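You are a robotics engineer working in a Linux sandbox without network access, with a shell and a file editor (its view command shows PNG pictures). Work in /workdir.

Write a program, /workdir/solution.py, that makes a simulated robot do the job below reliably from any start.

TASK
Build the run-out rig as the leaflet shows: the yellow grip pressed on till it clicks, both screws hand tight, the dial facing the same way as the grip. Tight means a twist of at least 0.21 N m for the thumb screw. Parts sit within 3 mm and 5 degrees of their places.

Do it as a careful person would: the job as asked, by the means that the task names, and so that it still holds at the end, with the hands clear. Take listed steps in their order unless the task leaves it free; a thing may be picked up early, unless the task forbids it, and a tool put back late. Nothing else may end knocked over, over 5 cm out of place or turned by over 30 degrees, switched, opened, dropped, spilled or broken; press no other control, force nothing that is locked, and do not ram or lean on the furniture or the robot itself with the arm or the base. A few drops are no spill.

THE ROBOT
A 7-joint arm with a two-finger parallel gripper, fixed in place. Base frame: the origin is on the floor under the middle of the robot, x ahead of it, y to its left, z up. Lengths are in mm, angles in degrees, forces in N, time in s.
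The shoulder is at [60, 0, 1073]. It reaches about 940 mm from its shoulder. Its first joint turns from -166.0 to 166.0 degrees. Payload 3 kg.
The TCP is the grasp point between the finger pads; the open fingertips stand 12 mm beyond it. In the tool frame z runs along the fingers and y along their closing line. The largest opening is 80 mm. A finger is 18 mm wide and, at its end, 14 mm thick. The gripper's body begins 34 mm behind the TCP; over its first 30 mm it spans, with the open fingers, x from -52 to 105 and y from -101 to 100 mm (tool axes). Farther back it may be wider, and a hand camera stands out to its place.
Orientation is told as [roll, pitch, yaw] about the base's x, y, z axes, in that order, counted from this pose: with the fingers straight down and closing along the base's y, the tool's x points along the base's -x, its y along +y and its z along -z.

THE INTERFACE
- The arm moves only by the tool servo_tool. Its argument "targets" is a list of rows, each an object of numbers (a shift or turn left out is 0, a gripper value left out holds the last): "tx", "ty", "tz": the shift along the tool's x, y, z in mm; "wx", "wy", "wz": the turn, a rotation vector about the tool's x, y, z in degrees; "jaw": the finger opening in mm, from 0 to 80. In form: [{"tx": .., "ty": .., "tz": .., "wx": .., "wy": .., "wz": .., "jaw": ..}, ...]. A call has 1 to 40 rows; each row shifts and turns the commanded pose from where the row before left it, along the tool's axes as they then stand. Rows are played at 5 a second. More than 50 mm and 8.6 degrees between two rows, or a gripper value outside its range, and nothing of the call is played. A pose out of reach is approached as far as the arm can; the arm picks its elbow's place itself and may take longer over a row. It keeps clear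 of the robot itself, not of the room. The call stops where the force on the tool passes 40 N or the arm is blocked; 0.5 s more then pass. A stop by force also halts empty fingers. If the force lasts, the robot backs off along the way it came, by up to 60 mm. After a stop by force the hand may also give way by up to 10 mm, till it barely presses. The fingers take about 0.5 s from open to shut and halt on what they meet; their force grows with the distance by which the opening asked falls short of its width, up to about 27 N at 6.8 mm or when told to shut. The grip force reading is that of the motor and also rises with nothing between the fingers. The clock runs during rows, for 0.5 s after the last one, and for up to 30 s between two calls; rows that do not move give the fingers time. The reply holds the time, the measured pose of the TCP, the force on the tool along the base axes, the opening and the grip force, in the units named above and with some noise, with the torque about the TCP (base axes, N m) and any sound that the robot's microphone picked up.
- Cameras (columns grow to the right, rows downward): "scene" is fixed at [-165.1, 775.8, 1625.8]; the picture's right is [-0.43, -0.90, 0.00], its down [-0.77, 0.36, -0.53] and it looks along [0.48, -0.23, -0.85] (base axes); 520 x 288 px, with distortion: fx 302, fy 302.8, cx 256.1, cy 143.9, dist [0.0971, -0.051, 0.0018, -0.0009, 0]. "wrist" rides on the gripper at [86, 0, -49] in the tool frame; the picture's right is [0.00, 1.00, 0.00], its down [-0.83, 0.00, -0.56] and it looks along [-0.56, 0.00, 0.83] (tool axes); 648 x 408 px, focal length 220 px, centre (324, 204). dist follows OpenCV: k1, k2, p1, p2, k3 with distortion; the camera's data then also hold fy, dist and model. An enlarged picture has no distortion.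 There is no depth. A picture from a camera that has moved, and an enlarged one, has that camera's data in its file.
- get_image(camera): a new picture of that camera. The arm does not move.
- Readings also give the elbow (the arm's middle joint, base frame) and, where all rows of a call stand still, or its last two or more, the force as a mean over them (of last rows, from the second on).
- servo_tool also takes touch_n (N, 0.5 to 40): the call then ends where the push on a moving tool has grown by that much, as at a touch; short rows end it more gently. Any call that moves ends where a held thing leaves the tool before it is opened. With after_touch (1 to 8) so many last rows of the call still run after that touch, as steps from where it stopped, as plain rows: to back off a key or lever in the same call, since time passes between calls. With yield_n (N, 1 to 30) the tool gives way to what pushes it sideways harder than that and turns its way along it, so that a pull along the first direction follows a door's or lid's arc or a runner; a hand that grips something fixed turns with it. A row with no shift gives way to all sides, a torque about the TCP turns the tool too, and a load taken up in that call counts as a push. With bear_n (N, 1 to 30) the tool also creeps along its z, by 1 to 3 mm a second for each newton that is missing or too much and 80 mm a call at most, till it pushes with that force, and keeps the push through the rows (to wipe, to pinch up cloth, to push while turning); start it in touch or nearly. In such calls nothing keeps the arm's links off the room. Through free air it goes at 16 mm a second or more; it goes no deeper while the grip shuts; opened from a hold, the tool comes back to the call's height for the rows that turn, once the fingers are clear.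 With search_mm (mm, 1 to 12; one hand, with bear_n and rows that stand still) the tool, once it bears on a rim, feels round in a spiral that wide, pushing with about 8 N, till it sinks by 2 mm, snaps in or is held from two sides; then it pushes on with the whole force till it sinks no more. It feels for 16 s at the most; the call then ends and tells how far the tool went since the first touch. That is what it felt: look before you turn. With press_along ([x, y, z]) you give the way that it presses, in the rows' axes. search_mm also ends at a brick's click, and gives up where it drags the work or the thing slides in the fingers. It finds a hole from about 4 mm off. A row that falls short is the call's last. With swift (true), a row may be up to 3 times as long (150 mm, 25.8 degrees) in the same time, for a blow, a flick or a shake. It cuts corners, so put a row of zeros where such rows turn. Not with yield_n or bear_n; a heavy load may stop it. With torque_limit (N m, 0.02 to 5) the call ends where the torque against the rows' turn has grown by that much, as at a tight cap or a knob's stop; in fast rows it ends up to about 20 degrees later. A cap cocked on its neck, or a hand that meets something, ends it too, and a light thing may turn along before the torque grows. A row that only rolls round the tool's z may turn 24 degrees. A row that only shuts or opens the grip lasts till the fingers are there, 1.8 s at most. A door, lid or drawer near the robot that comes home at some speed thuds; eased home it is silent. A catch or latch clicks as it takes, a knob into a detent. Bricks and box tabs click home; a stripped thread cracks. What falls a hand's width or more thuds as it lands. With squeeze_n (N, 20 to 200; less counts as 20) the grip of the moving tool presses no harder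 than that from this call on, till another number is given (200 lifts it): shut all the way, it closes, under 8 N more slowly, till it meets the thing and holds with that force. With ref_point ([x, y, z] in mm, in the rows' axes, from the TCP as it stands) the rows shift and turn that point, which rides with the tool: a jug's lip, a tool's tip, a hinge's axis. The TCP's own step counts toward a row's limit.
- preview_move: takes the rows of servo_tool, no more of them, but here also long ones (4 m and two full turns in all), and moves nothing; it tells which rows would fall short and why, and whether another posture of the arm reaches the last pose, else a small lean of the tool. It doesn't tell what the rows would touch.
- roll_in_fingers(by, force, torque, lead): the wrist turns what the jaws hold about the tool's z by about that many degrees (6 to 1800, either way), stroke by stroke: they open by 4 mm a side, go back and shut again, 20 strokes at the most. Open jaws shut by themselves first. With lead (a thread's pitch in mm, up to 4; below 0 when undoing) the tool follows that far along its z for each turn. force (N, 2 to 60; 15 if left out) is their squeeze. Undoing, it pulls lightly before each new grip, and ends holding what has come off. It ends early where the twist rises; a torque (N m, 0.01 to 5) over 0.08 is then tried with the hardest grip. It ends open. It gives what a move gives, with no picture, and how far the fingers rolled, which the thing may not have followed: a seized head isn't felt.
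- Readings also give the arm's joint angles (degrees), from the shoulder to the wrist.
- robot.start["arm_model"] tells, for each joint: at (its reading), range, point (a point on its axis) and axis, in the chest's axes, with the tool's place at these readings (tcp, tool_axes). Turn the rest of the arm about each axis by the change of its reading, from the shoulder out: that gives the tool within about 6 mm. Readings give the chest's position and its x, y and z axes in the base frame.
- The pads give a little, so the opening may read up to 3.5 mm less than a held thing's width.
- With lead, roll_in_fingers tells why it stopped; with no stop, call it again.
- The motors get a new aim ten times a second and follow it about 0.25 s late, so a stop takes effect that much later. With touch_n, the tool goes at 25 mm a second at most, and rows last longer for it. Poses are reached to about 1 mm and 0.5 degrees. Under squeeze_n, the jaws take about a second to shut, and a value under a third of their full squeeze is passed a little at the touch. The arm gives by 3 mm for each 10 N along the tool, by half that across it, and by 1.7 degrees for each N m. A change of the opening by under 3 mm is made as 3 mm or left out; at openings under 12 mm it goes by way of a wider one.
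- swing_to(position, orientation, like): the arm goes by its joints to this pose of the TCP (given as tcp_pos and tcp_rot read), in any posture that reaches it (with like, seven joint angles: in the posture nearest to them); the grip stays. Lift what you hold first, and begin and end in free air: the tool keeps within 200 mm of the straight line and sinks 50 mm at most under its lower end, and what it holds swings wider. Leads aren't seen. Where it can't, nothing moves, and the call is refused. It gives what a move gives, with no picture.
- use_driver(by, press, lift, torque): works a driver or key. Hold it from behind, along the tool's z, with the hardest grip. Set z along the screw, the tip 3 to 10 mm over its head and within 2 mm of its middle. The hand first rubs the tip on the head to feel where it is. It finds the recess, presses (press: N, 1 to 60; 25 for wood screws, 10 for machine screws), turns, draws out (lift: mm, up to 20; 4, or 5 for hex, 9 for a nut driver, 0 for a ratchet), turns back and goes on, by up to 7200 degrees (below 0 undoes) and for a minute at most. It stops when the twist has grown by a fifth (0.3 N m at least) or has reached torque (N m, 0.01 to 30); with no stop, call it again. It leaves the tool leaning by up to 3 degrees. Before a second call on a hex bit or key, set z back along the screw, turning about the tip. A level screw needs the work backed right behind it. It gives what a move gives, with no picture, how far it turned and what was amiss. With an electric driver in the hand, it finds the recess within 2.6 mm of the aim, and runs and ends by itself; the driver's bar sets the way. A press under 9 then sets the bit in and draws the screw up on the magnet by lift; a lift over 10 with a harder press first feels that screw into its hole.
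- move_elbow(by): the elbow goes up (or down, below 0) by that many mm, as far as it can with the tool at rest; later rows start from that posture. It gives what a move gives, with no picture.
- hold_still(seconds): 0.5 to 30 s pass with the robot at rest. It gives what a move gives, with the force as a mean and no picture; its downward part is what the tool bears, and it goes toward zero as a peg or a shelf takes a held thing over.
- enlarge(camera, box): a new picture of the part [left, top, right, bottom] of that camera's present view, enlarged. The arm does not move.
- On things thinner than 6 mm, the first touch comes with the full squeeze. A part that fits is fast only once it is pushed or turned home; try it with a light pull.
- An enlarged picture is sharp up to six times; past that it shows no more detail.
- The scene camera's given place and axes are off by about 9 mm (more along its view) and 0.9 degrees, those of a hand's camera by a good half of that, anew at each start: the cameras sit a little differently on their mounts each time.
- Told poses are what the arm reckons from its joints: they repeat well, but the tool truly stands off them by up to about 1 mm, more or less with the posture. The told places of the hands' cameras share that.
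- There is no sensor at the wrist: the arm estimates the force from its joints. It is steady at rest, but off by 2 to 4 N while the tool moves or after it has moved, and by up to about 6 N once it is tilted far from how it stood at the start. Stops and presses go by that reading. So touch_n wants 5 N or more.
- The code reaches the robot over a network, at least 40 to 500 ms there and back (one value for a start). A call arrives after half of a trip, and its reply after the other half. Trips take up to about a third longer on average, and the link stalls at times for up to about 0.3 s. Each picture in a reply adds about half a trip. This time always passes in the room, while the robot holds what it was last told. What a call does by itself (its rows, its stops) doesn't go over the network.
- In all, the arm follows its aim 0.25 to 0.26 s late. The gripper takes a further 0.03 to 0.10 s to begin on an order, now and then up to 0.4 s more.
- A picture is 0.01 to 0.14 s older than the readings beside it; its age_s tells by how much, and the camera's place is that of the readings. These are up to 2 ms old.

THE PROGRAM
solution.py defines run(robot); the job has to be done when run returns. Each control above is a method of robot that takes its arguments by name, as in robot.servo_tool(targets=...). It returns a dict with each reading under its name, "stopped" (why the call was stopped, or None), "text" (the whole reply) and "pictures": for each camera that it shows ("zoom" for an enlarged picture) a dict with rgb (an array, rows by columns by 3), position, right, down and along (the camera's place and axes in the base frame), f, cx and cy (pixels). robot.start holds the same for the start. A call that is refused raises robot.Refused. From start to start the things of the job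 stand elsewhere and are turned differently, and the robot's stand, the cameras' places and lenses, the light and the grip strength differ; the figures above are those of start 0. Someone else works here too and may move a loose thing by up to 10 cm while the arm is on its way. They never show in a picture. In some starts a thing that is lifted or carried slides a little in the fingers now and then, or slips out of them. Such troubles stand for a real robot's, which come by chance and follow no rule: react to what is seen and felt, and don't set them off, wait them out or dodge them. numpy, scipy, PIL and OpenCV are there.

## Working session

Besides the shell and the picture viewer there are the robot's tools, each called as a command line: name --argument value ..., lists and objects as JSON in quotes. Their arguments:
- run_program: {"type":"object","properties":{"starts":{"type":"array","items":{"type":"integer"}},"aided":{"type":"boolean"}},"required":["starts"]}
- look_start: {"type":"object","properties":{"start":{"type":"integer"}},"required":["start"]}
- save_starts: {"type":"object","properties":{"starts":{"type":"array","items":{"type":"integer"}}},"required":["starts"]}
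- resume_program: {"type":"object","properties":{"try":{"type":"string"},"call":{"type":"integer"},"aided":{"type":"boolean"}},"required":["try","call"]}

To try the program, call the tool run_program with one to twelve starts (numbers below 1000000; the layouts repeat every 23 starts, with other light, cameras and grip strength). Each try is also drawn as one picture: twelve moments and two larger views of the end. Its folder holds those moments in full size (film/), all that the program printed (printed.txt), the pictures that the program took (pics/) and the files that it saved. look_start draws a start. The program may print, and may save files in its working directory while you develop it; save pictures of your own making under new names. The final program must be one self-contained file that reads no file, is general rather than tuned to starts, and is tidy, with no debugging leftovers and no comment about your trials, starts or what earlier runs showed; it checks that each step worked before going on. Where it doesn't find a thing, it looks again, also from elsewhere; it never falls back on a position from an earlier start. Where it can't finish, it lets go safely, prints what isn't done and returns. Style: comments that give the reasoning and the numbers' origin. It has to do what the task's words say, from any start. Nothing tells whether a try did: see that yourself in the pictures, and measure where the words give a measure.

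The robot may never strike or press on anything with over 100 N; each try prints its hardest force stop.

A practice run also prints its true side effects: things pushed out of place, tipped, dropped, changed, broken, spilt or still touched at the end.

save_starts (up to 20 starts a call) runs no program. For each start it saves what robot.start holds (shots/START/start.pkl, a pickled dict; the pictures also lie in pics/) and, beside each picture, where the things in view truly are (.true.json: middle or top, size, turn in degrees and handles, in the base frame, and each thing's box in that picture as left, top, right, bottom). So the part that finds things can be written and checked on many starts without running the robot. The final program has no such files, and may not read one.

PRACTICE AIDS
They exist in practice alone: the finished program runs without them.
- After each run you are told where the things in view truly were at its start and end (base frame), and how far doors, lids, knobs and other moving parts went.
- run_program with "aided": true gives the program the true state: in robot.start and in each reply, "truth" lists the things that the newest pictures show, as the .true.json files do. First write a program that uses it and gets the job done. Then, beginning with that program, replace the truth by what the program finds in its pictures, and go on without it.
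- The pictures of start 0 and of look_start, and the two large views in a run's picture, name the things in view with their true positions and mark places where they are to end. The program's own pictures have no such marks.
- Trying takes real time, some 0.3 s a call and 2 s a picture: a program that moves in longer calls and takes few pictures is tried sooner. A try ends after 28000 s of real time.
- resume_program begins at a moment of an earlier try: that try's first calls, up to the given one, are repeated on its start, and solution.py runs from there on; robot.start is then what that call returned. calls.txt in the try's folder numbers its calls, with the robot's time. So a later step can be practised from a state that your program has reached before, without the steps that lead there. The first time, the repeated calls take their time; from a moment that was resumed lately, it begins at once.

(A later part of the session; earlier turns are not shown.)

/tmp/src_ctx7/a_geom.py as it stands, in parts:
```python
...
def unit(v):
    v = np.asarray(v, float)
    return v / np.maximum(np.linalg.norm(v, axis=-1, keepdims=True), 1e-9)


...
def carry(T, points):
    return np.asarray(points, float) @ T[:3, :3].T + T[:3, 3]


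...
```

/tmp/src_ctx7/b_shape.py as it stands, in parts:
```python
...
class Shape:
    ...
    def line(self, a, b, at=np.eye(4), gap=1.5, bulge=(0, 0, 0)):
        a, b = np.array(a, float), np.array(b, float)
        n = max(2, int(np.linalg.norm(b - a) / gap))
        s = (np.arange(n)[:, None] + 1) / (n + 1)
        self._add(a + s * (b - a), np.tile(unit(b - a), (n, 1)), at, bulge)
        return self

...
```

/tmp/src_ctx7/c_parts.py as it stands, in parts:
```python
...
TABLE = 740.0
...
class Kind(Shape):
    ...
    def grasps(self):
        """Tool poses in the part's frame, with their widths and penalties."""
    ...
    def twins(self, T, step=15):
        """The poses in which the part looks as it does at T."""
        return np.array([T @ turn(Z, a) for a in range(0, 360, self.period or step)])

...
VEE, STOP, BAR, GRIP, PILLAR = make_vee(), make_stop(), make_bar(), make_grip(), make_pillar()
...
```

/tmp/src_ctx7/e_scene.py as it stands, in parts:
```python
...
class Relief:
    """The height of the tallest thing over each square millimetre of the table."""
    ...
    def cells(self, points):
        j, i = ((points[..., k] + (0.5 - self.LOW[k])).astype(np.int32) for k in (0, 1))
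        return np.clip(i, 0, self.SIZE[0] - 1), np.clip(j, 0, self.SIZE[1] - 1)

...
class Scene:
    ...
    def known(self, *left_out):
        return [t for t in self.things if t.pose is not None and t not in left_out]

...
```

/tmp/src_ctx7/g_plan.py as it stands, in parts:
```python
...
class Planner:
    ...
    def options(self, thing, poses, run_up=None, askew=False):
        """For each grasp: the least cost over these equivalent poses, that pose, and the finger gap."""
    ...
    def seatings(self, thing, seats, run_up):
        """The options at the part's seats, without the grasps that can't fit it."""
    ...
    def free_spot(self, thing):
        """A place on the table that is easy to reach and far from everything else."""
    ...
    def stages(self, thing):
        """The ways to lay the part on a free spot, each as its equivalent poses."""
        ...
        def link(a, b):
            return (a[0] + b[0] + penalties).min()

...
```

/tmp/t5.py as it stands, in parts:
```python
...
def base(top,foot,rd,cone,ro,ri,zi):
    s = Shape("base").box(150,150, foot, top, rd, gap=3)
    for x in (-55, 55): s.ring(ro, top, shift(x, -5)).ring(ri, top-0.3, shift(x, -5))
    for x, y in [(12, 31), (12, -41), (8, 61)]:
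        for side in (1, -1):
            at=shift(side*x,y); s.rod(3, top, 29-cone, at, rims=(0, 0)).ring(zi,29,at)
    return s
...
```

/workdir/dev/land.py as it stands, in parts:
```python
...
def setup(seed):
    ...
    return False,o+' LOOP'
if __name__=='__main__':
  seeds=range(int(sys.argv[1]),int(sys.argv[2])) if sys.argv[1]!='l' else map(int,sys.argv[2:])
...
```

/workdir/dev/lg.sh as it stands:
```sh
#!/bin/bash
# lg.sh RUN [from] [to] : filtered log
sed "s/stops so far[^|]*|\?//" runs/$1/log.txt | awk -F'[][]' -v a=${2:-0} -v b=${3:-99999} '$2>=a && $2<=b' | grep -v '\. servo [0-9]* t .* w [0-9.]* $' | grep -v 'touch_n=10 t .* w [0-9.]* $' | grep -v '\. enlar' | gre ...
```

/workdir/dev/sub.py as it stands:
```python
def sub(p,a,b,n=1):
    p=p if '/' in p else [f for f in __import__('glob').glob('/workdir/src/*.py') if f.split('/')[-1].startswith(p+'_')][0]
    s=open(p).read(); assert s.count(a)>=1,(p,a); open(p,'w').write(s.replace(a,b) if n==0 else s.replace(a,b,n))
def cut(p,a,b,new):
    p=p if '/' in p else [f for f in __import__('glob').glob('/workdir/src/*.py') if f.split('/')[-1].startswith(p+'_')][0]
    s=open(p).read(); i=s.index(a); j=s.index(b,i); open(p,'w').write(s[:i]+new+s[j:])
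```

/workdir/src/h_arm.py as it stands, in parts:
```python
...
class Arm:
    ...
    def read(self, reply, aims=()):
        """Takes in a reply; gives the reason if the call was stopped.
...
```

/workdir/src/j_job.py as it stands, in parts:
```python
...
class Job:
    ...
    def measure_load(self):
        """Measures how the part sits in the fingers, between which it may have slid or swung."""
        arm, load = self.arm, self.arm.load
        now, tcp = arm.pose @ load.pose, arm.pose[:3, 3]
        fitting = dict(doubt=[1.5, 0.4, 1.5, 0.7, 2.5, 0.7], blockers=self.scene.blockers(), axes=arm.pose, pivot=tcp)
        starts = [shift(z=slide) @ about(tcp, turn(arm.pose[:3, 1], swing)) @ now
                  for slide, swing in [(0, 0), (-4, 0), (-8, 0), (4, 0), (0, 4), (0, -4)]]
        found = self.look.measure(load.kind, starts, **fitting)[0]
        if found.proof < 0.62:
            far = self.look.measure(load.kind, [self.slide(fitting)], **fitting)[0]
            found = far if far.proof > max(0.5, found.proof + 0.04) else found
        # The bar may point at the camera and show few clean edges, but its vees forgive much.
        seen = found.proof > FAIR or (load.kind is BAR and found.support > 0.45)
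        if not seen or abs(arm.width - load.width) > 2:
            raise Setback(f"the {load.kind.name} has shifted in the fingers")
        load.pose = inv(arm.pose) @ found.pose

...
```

```bash
cd /workdir; cat > /tmp/e.py <<'E'
exec(open('dev/sub.py').read())
sub('j','''            found = far if far.proof > max(0.5, found.proof + 0.04) else found
''','''            # A highlight along bare steel can pass for its outline, so this has to be clearly better.
            found = far if far.proof > 0.5 and far.evidence > found.evidence + 14 else found
''')
E
python3 /tmp/e.py; dev/lg.sh 027_start19 425 500 | head -70; sed -n 540,552p runs/027_start19/log.txt | cut -c1-200
```

```text
[425] measure bridge pf 0.80 n 236 col 0.76 [ 0.1 1.4 -0.3 -0. -0. -0.4]
[430] home_in miss [-0.5 -0.6 0.2] q [ 8. 49. -2. 80. 0. 42. 10.]
[432] slide_in True gap 0.6 [0.1 0.3 0.6]
[436] measure bush pf 0.80 n 136 col 0.78 [ 0.4 0.2 -0.1 -0. -0.1 0. ]
[436] SAVED t15 real 1847
[436] ===== fitting the dial
[436] next_carry dial dial cost 5.3 final True w 56 rel 74.0 tilts 36 54 goal [816.9 74.9 793.2]
[439] confirm dial merit 1.30 pf 0.69 n 289 [ 0.6 -0.2 0.3] [0.7 0.7 0. ]
[443] home_in miss [-0.4 0.1 -0. ] q [ 6. 49. -5. 89. -23. 70. -33.]
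[444] . servo 5 touch_n=8 t 963.1 p [666.5, -49.5, 766.3] F [0.9, 0.7, 0.6] w 73.8 stopped in row 5: TOUCH
[444] SETBACK a finger has met something beside the dial
[447] . swing 0 t 971.8 p [331.7, 358.4, 1099.5] F [1.4, 0.0, 0.2] w 73.8 
[452] . swing 0 t 979.7 p [473.2, -176.4, 1099.1] F [1.2, -0.1, 0.0] w 73.8 
[463] place dial ([589.0, -55.0, 750.0], [0.7, 0.8, 0.0], '1.27 0.65')
[463] ===== fitting the dial
[463] next_carry dial dial cost 4.3 final True w 56 rel 74.0 tilts 36 54 goal [816.9 74.9 793.2]
[466] confirm dial merit 1.23 pf 0.64 n 289 [-0.3 -0.7 0.5] [0.7 0.7 0. ]
[470] home_in miss [0. 0.2 0.4] q [ 11. 41. -9. 105. -21. 63. -30.]
[471] . servo 5 touch_n=8 t 1017.0 p [602.6, -41.3, 757.4] F [0.9, 0.8, 0.2] w 73.8 
[472] grip w 55.2 of 56 gap 9.0 [ 0.5 -0.2 -0.3 0.1 0.3 0.2]
[475] measure held dial pf 0.77 n 289 col 0.00 [-0.4 -0.3 0.1 0.5 0.1 -0.8]
[476] measure base pf 0.64 n 44 col 0.29 [-0.3 0.5 -0. 0. 0. 0.1]
[477] measure bridge pf 0.79 n 114 col 0.33 [-0. 0.7 -0.1 -0. 0. -0.1]
[482] home_in miss [ 0.3 -0. 0.3] q [ -27. 52. 31. 81. 38. 52. -108.]
[484] slide_in True gap -0.0 [-0.2 -0.1 -0. ]
[488] measure dial pf 0.83 n 170 col 0.36 [ 0.2 0.3 -0.4 1.1 -0.4 0.1]
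[488] SAVED t16 real 1986
[488] ===== turning the dial to the front
[491] measure base pf 0.85 n 198 col 0.75 [ 0.2 0.5 0. 0. -0. 0. ]
[492] measure bridge pf 0.71 n 106 col 0.43 [ 0.3 0.2 0. 0. 0. -0.3]
[493] measure dial pf 0.82 n 272 col 0.61 [-0.2 -0.6 0.4 0.1 -0.4 0.7]
[497] home_in miss [0.1 0.1 0.1] q [ 2. 50. 4. 69. -4. 61. -69.]
[498] . servo 5 touch_n=8 t 1050.6 p [815.3, 71.5, 871.6] F [0.3, 0.9, -1.0] w 72.0 
[499] grip w 55.2 of 56 gap 8 [-0.2 0. -0.6 0.1 0. 0.1]
[436] ===== fitting the dial
[436]   next_carry dial dial cost 5.3 final True w 56 rel 74.0 tilts 36 54 goal [816.9  74.9 793.2] cpu 4.4
[437]       . servo 1 t 951.8 p [815.1, 76.0, 898.8] F [0.9, -0.3, -0.6] w 79.8 
[438]       . servo 15 t 955.5 p [665.8, -48.9, 827.2] F [1.4, 0.8, -0.3] w 79.8 
[439]   confirm dial merit 1.30 pf 0.69 n 289 [ 0.6 -0.2  0.3] [0.7 0.7 0. ]
[440]       . servo 1 t 957.8 p [665.9, -48.8, 827.2] F [1.4, 0.7, -0.2] w 73.8 
[441]       . servo 4 touch_n=10 t 959.4 p [666.0, -48.8, 801.1] F [0.1, -1.0, 0.3] w 73.8 
[442]       . servo 2 touch_n=10 t 960.5 p [666.0, -49.7, 789.4] F [0.8, -0.4, 0.4] w 73.8 
[443]       . servo 2 touch_n=10 t 961.5 p [665.9, -49.6, 779.2] F [1.9, 0.2, 0.3] w 73.8 
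[443]   home_in miss [-0.4  0.1 -0. ] q [  6.  49.  -5.  89. -23.  70. -33.] cpu 0.0
[444]       . servo 5 touch_n=8 t 963.1 p [666.5, -49.5, 766.3] F [0.9, 0.7, 0.6] w 73.8 stopped in row 5: TOUCH
[444] SETBACK a finger has met something beside the dial
[445]       . servo 5 t 964.8 p [665.8, -49.9, 825.8] F [0.8, 0.3, -0.5] w 73.8 
```

```bash
cd /workdir; cat > dev/landpic.py <<'E'
src=open('/workdir/dev/land.py').read().split("if __name__")[0]; exec(src)
ims=[]
for seed in map(int,sys.argv[1:]):
    job,step,th,run,i,s=setup(seed); r=Relief(job.scene.known(th)); r2=Relief([th]); (ci,cj)=r.cells(th.middle)
    h=r.height[ci-120:ci+120,cj-120:cj+120]-TABLE; m=r2.height[ci-120:ci+120,cj-120:cj+120]>TABLE+.5
    im=np.dstack([np.clip(40+h*3,0,255)]*3).astype(np.uint8); im[m]=(0,140,255); 
    sh=job.arm.linkage.shoulder; d=unit((sh-th.middle)[:2]); cv2.line(im,(120,120),tuple((120+d*100).astype(int)),(0,255,0),1)
    im=im[::-1].copy(); cv2.putText(im,f'{seed} {th.kind.name} r{i} R{np.hypot(*(th.middle-sh)[:2]):.0f}',(2,14),0,.45,(255,255,0),1); im[-1]=255; im[:,-1]=255; ims.append(im)
while len(ims)%7: ims.append(0*ims[0])
cv2.imwrite('/tmp/m.png',np.vstack([np.hstack(ims[k:k+7]) for k in range(0,len(ims),7)]))
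E
OMP_NUM_THREADS=1 python3 dev/landpic.py $(grep BAD /tmp/land.txt | cut -d' ' -f1)
```

```text
(no output)
```

View /tmp/m.png

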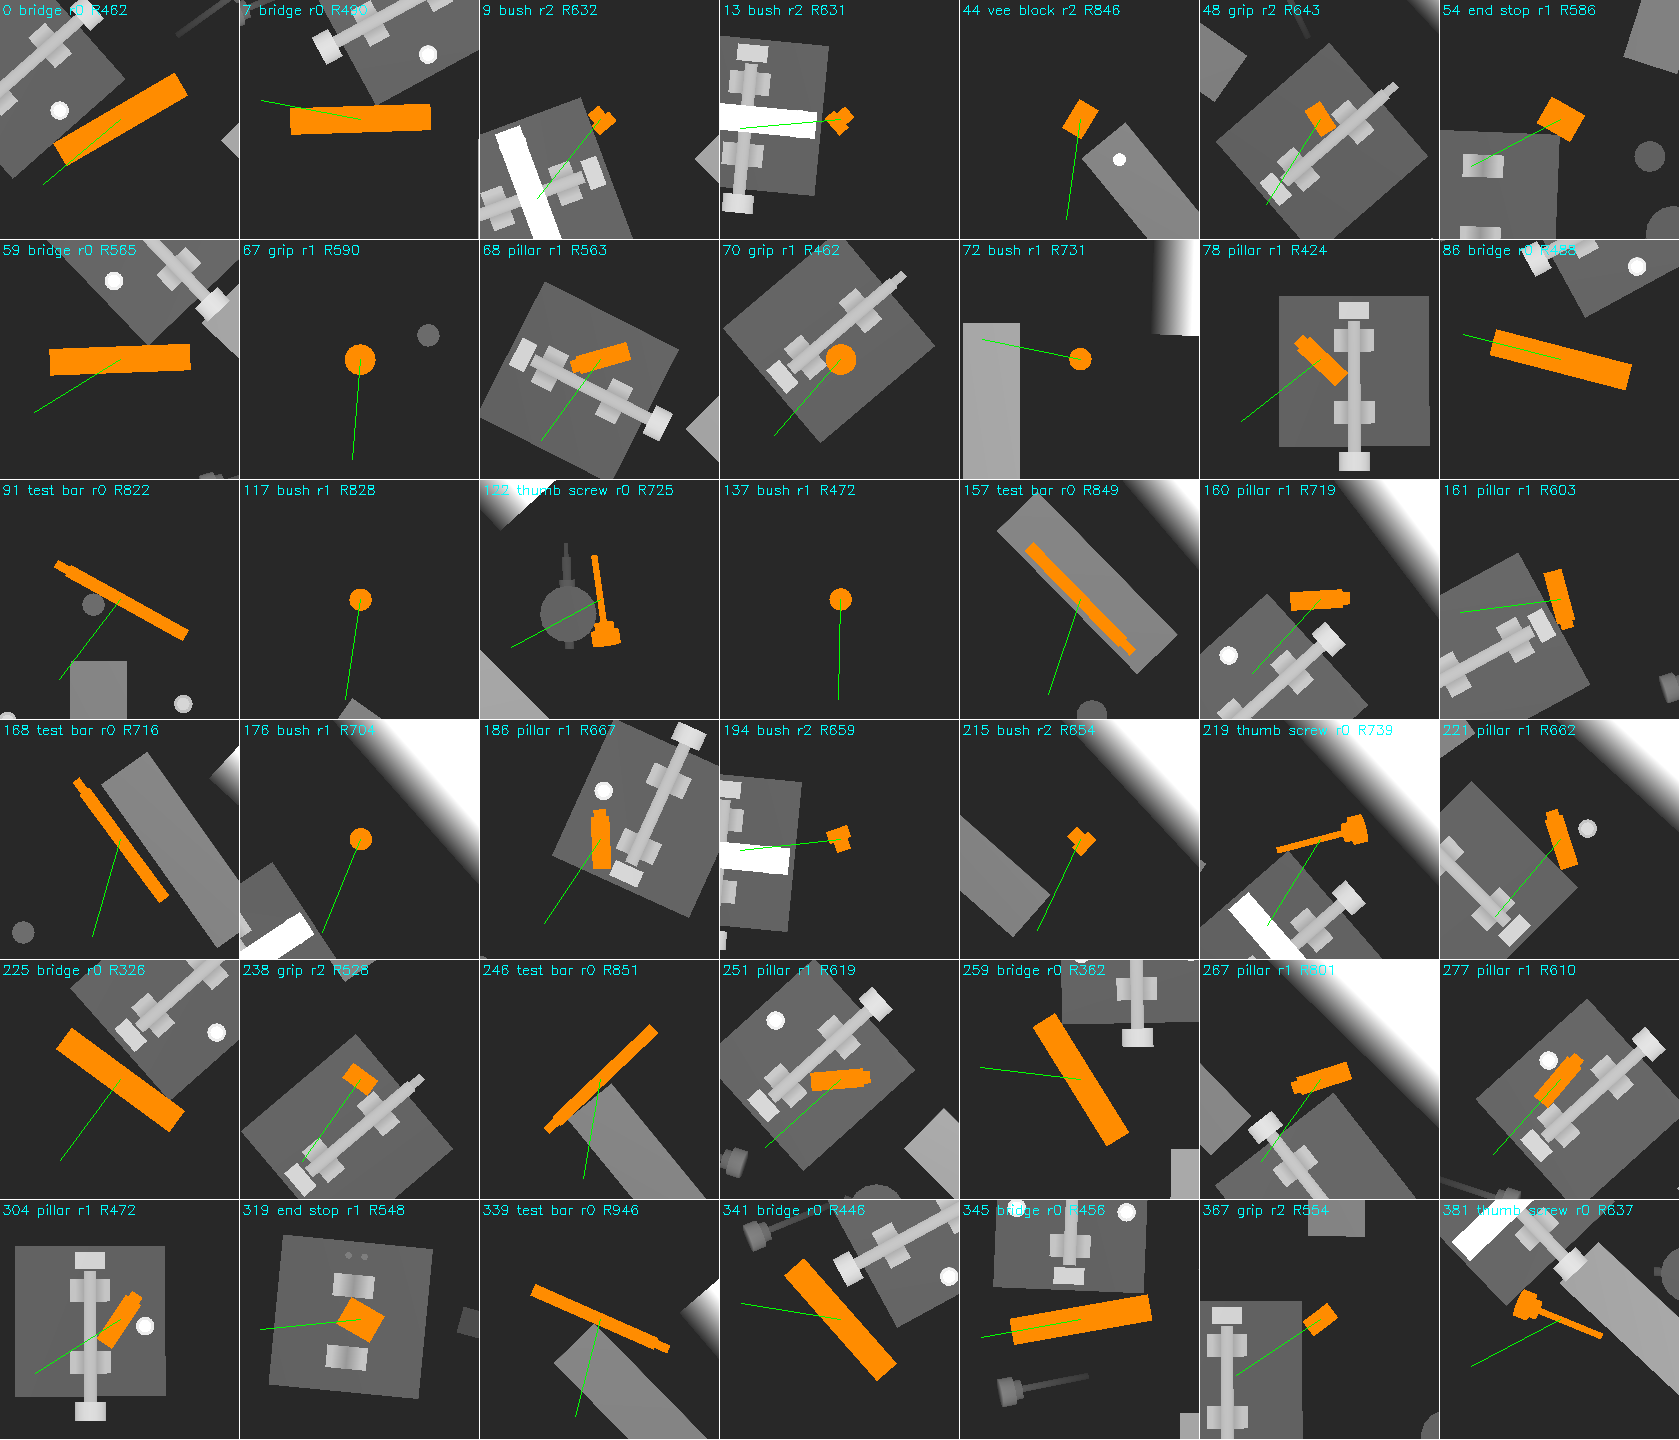

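```bash
cd /workdir; cat > dev/landwhy.py <<'E'
src=open('/workdir/dev/land.py').read().split("if __name__")[0]; exec(src)
for seed in map(int,sys.argv[1:]):
    job,step,th,run,i,s=setup(seed); P=job.planner; kind=th.kind; pen=kind.grasps[2]
    seat=job.base.pose@step.seat; run_up=-step.marks[0]*job.base.pose[:3,1] if kind is GRIP else None
    start=P.options(th,kind.twins(th.pose),askew=th.askew); goal=P.seatings(th,[(seat,0)],run_up)
    print(seed,kind.name,'start',round(start[0].min(),1),np.isfinite(start[0]).sum(),'goal',round(goal[0].min(),1),np.isfinite(goal[0]).sum(),'spot',P.free_spot(th))
    if np.isinf(start[0].min()): continue
    S=list(P.stages(th)); st=[P.options(th,p) for p in S]; link=lambda a,b:(a[0]+b[0]+pen).min()
    for p,o in zip(S,st):
        if np.isfinite(o[0].min()): print('    z %.0f up %.1f'%(carry(p[0],kind.corners)[:,2].min()-TABLE,p[0][2,2]),np.isfinite(o[0]).sum(),'from start %.1f to goal %.1f'%(link(start,o),link(o,goal)),[k for k,b in enumerate(st) if np.isfinite(link(o,b))])
E
OMP_NUM_THREADS=1 python3 dev/landwhy.py 67 72 137 91 168 157 246 44 215 194 122 2>&1 | cut -c1-150
```

```text
67 grip start 0.0 12 goal inf 0 spot [330. 435. 740.]
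    z 0 up 1.0 49 from start inf to goal inf [0, 6, 11, 12, 17, 18, 23]
    z 0 up -1.0 12 from start 0.2 to goal inf [1, 7, 9, 13, 15, 19, 21]
    z 0 up 0.0 172 from start inf to goal inf [2, 3, 4, 5, 6, 7, 8, 9, 10, 11, 12, 13, 14, 15, 16, 17, 18, 19, 20, 21, 22, 23]
    z 0 up 0.0 184 from start inf to goal inf [2, 3, 4, 5, 6, 7, 8, 9, 10, 11, 12, 13, 14, 15, 16, 17, 18, 19, 20, 21, 22, 23]
    z 0 up 0.0 172 from start inf to goal inf [2, 3, 4, 5, 6, 7, 8, 9, 10, 11, 12, 13, 14, 15, 16, 17, 18, 19, 20, 21, 22, 23]
    z 0 up 0.0 184 from start inf to goal inf [2, 3, 4, 5, 6, 7, 8, 9, 10, 11, 12, 13, 14, 15, 16, 17, 18, 19, 20, 21, 22, 23]
    z 31 up 1.0 68 from start inf to goal inf [0, 2, 3, 4, 5, 6, 8, 9, 10, 11, 12, 14, 15, 16, 17, 18, 20, 21, 22, 23]
    z 31 up -1.0 15 from start 0.2 to goal inf [1, 2, 3, 4, 5, 7, 8, 9, 10, 11, 13, 14, 15, 16, 17, 19, 20, 21, 22, 23]
    z 31 up -0.0 185 from start inf to goal inf [2, 3, 4, 5, 6, 7, 8, 9, 10, 11, 12, 13, 14, 15, 16, 17, 18, 19, 20, 21, 22, 23]
    z 31 up 0.0 184 from start 4.9 to goal inf [1, 2, 3, 4, 5, 6, 7, 8, 9, 10, 11, 13, 14, 15, 16, 17, 19, 20, 21, 22, 23]
    z 31 up 0.0 181 from start inf to goal inf [2, 3, 4, 5, 6, 7, 8, 9, 10, 11, 12, 13, 14, 15, 16, 17, 18, 19, 20, 21, 22, 23]
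    z 31 up -0.0 184 from start inf to goal inf [0, 2, 3, 4, 5, 6, 7, 8, 9, 10, 11, 12, 14, 15, 16, 17, 18, 20, 21, 22, 23]
    z 42 up 1.0 67 from start inf to goal inf [0, 2, 3, 4, 5, 6, 8, 10, 11, 12, 14, 15, 16, 17, 18, 20, 22, 23]
    z 42 up -1.0 15 from start 0.2 to goal inf [1, 2, 3, 4, 5, 7, 8, 9, 10, 13, 14, 15, 16, 17, 19, 20, 21, 22]
    z 42 up 0.0 168 from start inf to goal inf [2, 3, 4, 5, 6, 7, 8, 9, 10, 11, 12, 13, 14, 15, 16, 17, 18, 19, 20, 21, 22, 23]
    z 42 up 0.0 203 from start 3.4 to goal inf [1, 2, 3, 4, 5, 6, 7, 8, 9, 10, 11, 12, 13, 14, 15, 16, 17, 18, 19, 20, 21, 22, 23]
    z 42 up -0.0 168 from start inf to goal inf [2, 3, 4, 5, 6, 7, 8, 9, 10, 11, 12, 13, 14, 15, 16, 17, 18, 19, 20, 21, 22, 23]
    z 42 up -0.0 204 from start inf to goal inf [0, 2, 3, 4, 5, 6, 7, 8, 9, 10, 11, 12, 13, 14, 15, 16, 17, 18, 19, 20, 21, 22, 23]
    z 43 up 1.0 67 from start inf to goal inf [0, 2, 3, 4, 5, 6, 8, 10, 11, 12, 14, 15, 16, 17, 18, 20, 22, 23]
    z 43 up -1.0 15 from start 0.2 to goal inf [1, 2, 3, 4, 5, 7, 8, 9, 10, 13, 14, 15, 16, 17, 19, 20, 21, 22]
    z 43 up 0.0 182 from start inf to goal inf [2, 3, 4, 5, 6, 7, 8, 9, 10, 11, 12, 13, 14, 15, 16, 17, 18, 19, 20, 21, 22, 23]
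    z 43 up 0.0 169 from start 3.1 to goal inf [1, 2, 3, 4, 5, 6, 7, 8, 9, 10, 11, 13, 14, 15, 16, 17, 19, 20, 21, 22, 23]
    z 43 up -0.0 182 from start inf to goal inf [2, 3, 4, 5, 6, 7, 8, 9, 10, 11, 12, 13, 14, 15, 16, 17, 18, 19, 20, 21, 22, 23]
    z 43 up -0.0 167 from start inf to goal inf [0, 2, 3, 4, 5, 6, 7, 8, 9, 10, 11, 12, 14, 15, 16, 17, 18, 20, 21, 22, 23]
72 bush start 0.0 8 goal 0.0 3 spot [535. 245. 740.]
    z 0 up 1.0 51 from start inf to goal 0.4 [0, 6, 11, 12, 15, 16, 17, 18, 20, 23]
    z 0 up -1.0 8 from start 1.1 to goal inf [1, 7, 9, 13, 19]
    z 0 up 0.0 58 from start inf to goal inf [2, 3, 4, 5, 6, 8, 9, 10, 11, 12, 14, 15, 16, 17, 18, 20, 21, 22, 23]
    z 0 up 0.0 56 from start inf to goal inf [2, 3, 4, 5, 6, 8, 9, 10, 11, 12, 14, 15, 16, 17, 18, 20, 21, 22, 23]
    z 0 up 0.0 56 from start inf to goal inf [2, 3, 4, 5, 6, 8, 9, 10, 11, 12, 14, 15, 16, 17, 18, 20, 21, 22, 23]
    z 0 up 0.0 56 from start inf to goal inf [2, 3, 4, 5, 6, 8, 9, 10, 11, 12, 14, 15, 16, 17, 18, 20, 21, 22, 23]
    z 31 up 1.0 71 from start inf to goal 0.4 [0, 2, 3, 4, 5, 6, 8, 11, 12, 14, 15, 16, 17, 18, 20, 21, 22, 23]
    z 31 up -1.0 9 from start 1.2 to goal inf [1, 7, 9, 13, 19]
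    z 31 up -0.0 44 from start inf to goal inf [2, 3, 4, 5, 6, 8, 9, 10, 11, 12, 14, 15, 16, 17, 18, 20, 21, 22, 23]
    z 31 up 0.0 55 from start 6.3 to goal inf [1, 2, 3, 4, 5, 7, 8, 9, 10, 11, 13, 14, 15, 16, 17, 19, 20, 21, 22, 23]
    z 31 up 0.0 42 from start inf to goal inf [2, 3, 4, 5, 8, 9, 10, 11, 14, 15, 16, 17, 20, 21, 22, 23]
    z 31 up -0.0 60 from start inf to goal inf [0, 2, 3, 4, 5, 6, 8, 9, 10, 11, 12, 14, 15, 16, 17, 18, 20, 21, 22, 23]
    z 42 up 1.0 70 from start inf to goal 0.4 [0, 2, 3, 4, 5, 6, 8, 11, 12, 14, 15, 16, 17, 18, 20, 21, 22, 23]
    z 42 up -1.0 8 from start 1.2 to goal inf [1, 7, 9, 13, 19]
    z 43 up -0.0 61 from start inf to goal inf [2, 3, 4, 5, 6, 8, 9, 10, 11, 12, 14, 15, 16, 17, 18, 20, 21, 22, 23]
    z 43 up 0.0 68 from start inf to goal inf [0, 2, 3, 4, 5, 6, 8, 9, 10, 11, 12, 14, 15, 16, 17, 18, 20, 21, 22, 23]
    z 43 up 0.0 61 from start inf to goal inf [0, 2, 3, 4, 5, 6, 8, 9, 10, 11, 12, 14, 15, 16, 17, 18, 20, 21, 22, 23]
    z 42 up -0.0 68 from start inf to goal inf [0, 2, 3, 4, 5, 6, 8, 9, 10, 11, 12, 14, 15, 16, 17, 18, 20, 21, 22, 23]
    z 42 up 1.0 70 from start inf to goal 0.4 [0, 2, 3, 4, 5, 6, 8, 11, 12, 14, 15, 16, 17, 18, 20, 21, 22, 23]
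    z 42 up -1.0 8 from start 1.2 to goal inf [1, 7, 9, 13, 19]
    z 42 up -0.0 65 from start inf to goal inf [0, 2, 3, 4, 5, 6, 8, 9, 10, 11, 12, 14, 15, 16, 17, 18, 20, 21, 22, 23]
    z 42 up 0.0 64 from start inf to goal inf [2, 3, 4, 5, 6, 8, 9, 10, 11, 12, 14, 15, 16, 17, 18, 20, 21, 22, 23]
    z 42 up 0.0 64 from start inf to goal inf [2, 3, 4, 5, 6, 8, 9, 10, 11, 12, 14, 15, 16, 17, 18, 20, 21, 22, 23]
    z 42 up -0.0 68 from start inf to goal inf [0, 2, 3, 4, 5, 6, 8, 9, 10, 11, 12, 14, 15, 16, 17, 18, 20, 21, 22, 23]
137 bush start 0.0 8 goal 0.0 3 spot [175. 535. 740.]
    z 0 up 1.0 51 from start inf to goal 0.4 [0, 6, 11, 12, 15, 16, 17, 18, 20, 21, 23]
    z 0 up -1.0 8 from start 1.3 to goal inf [1, 7, 13, 19]
    z 0 up 0.0 58 from start inf to goal inf [2, 3, 4, 5, 6, 8, 9, 10, 11, 12, 14, 15, 16, 17, 18, 20, 21, 22, 23]
    z 0 up 0.0 58 from start inf to goal inf [2, 3, 4, 5, 6, 8, 9, 10, 11, 12, 14, 15, 16, 17, 18, 20, 21, 22, 23]
    z 0 up 0.0 58 from start inf to goal inf [2, 3, 4, 5, 6, 8, 9, 10, 11, 12, 14, 15, 16, 17, 18, 20, 21, 22, 23]
    z 0 up 0.0 58 from start inf to goal inf [2, 3, 4, 5, 6, 8, 9, 10, 11, 12, 14, 15, 16, 17, 18, 20, 21, 22, 23]
    z 31 up 1.0 71 from start inf to goal 0.4 [0, 2, 3, 4, 5, 6, 8, 9, 10, 11, 12, 14, 15, 16, 17, 18, 20, 21, 22, 23]
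    z 31 up -1.0 9 from start 1.3 to goal inf [1, 7, 13, 19]
    z 31 up -0.0 60 from start inf to goal inf [2, 3, 4, 5, 6, 8, 9, 10, 11, 12, 14, 15, 16, 17, 18, 20, 21, 22, 23]
    z 31 up 0.0 56 from start inf to goal inf [2, 3, 4, 5, 6, 8, 9, 10, 11, 14, 15, 16, 17, 20, 21, 22, 23]
    z 31 up 0.0 57 from start inf to goal inf [2, 3, 4, 5, 6, 8, 9, 10, 11, 12, 14, 15, 16, 17, 18, 20, 21, 22, 23]
    z 31 up -0.0 60 from start inf to goal inf [0, 2, 3, 4, 5, 6, 8, 9, 10, 11, 12, 14, 15, 16, 17, 18, 20, 21, 22, 23]
    z 41 up 1.0 68 from start inf to goal 0.4 [0, 2, 3, 4, 5, 6, 8, 10, 11, 12, 14, 15, 16, 17, 18, 20, 21, 22, 23]
    z 41 up -1.0 8 from start 1.3 to goal inf [1, 7, 13, 19]
    z 41 up -0.0 60 from start inf to goal inf [2, 3, 4, 5, 6, 8, 9, 10, 11, 12, 14, 15, 16, 17, 18, 20, 21, 22, 23]
    z 41 up 0.0 64 from start inf to goal inf [0, 2, 3, 4, 5, 6, 8, 9, 10, 11, 12, 14, 15, 16, 17, 18, 20, 21, 22, 23]
    z 41 up 0.0 61 from start inf to goal inf [0, 2, 3, 4, 5, 6, 8, 9, 10, 11, 12, 14, 15, 16, 17, 18, 20, 21, 22, 23]
    z 41 up -0.0 66 from start inf to goal inf [0, 2, 3, 4, 5, 6, 8, 9, 10, 11, 12, 14, 15, 16, 17, 18, 20, 21, 22, 23]
    z 41 up 1.0 70 from start inf to goal 0.4 [0, 2, 3, 4, 5, 6, 8, 10, 11, 12, 14, 15, 16, 17, 18, 20, 21, 22, 23]
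    z 41 up -1.0 8 from start 1.3 to goal inf [1, 7, 13, 19]
    z 41 up -0.0 62 from start inf to goal inf [0, 2, 3, 4, 5, 6, 8, 9, 10, 11, 12, 14, 15, 16, 17, 18, 20, 21, 22, 23]
    z 41 up 0.0 72 from start inf to goal inf [0, 2, 3, 4, 5, 6, 8, 9, 10, 11, 12, 14, 15, 16, 17, 18, 20, 21, 22, 23]
    z 41 up 0.0 62 from start inf to goal inf [2, 3, 4, 5, 6, 8, 9, 10, 11, 12, 14, 15, 16, 17, 18, 20, 21, 22, 23]
    z 41 up -0.0 72 from start inf to goal inf [0, 2, 3, 4, 5, 6, 8, 9, 10, 11, 12, 14, 15, 16, 17, 18, 20, 21, 22, 23]
91 test bar start inf 0 goal 0.1 166 spot [350. 445. 740.]
168 test bar start inf 0 goal 0.0 153 spot [ 20. 660. 740.]
157 test bar start inf 0 goal 0.0 135 spot [190. 660. 740.]
246 test bar start inf 0 goal 0.0 154 spot [650. 110. 740.]
44 vee block start inf 0 goal 0.0 194 spot [650. 110. 740.]
215 bush start inf 0 goal 0.0 3 spot [-15. 620. 740.]
194 bush start inf 0 goal 0.0 3 spot [575. 260. 740.]
122 thumb screw start inf 0 goal 0.0 50 spot [-15. 620. 740.]
```

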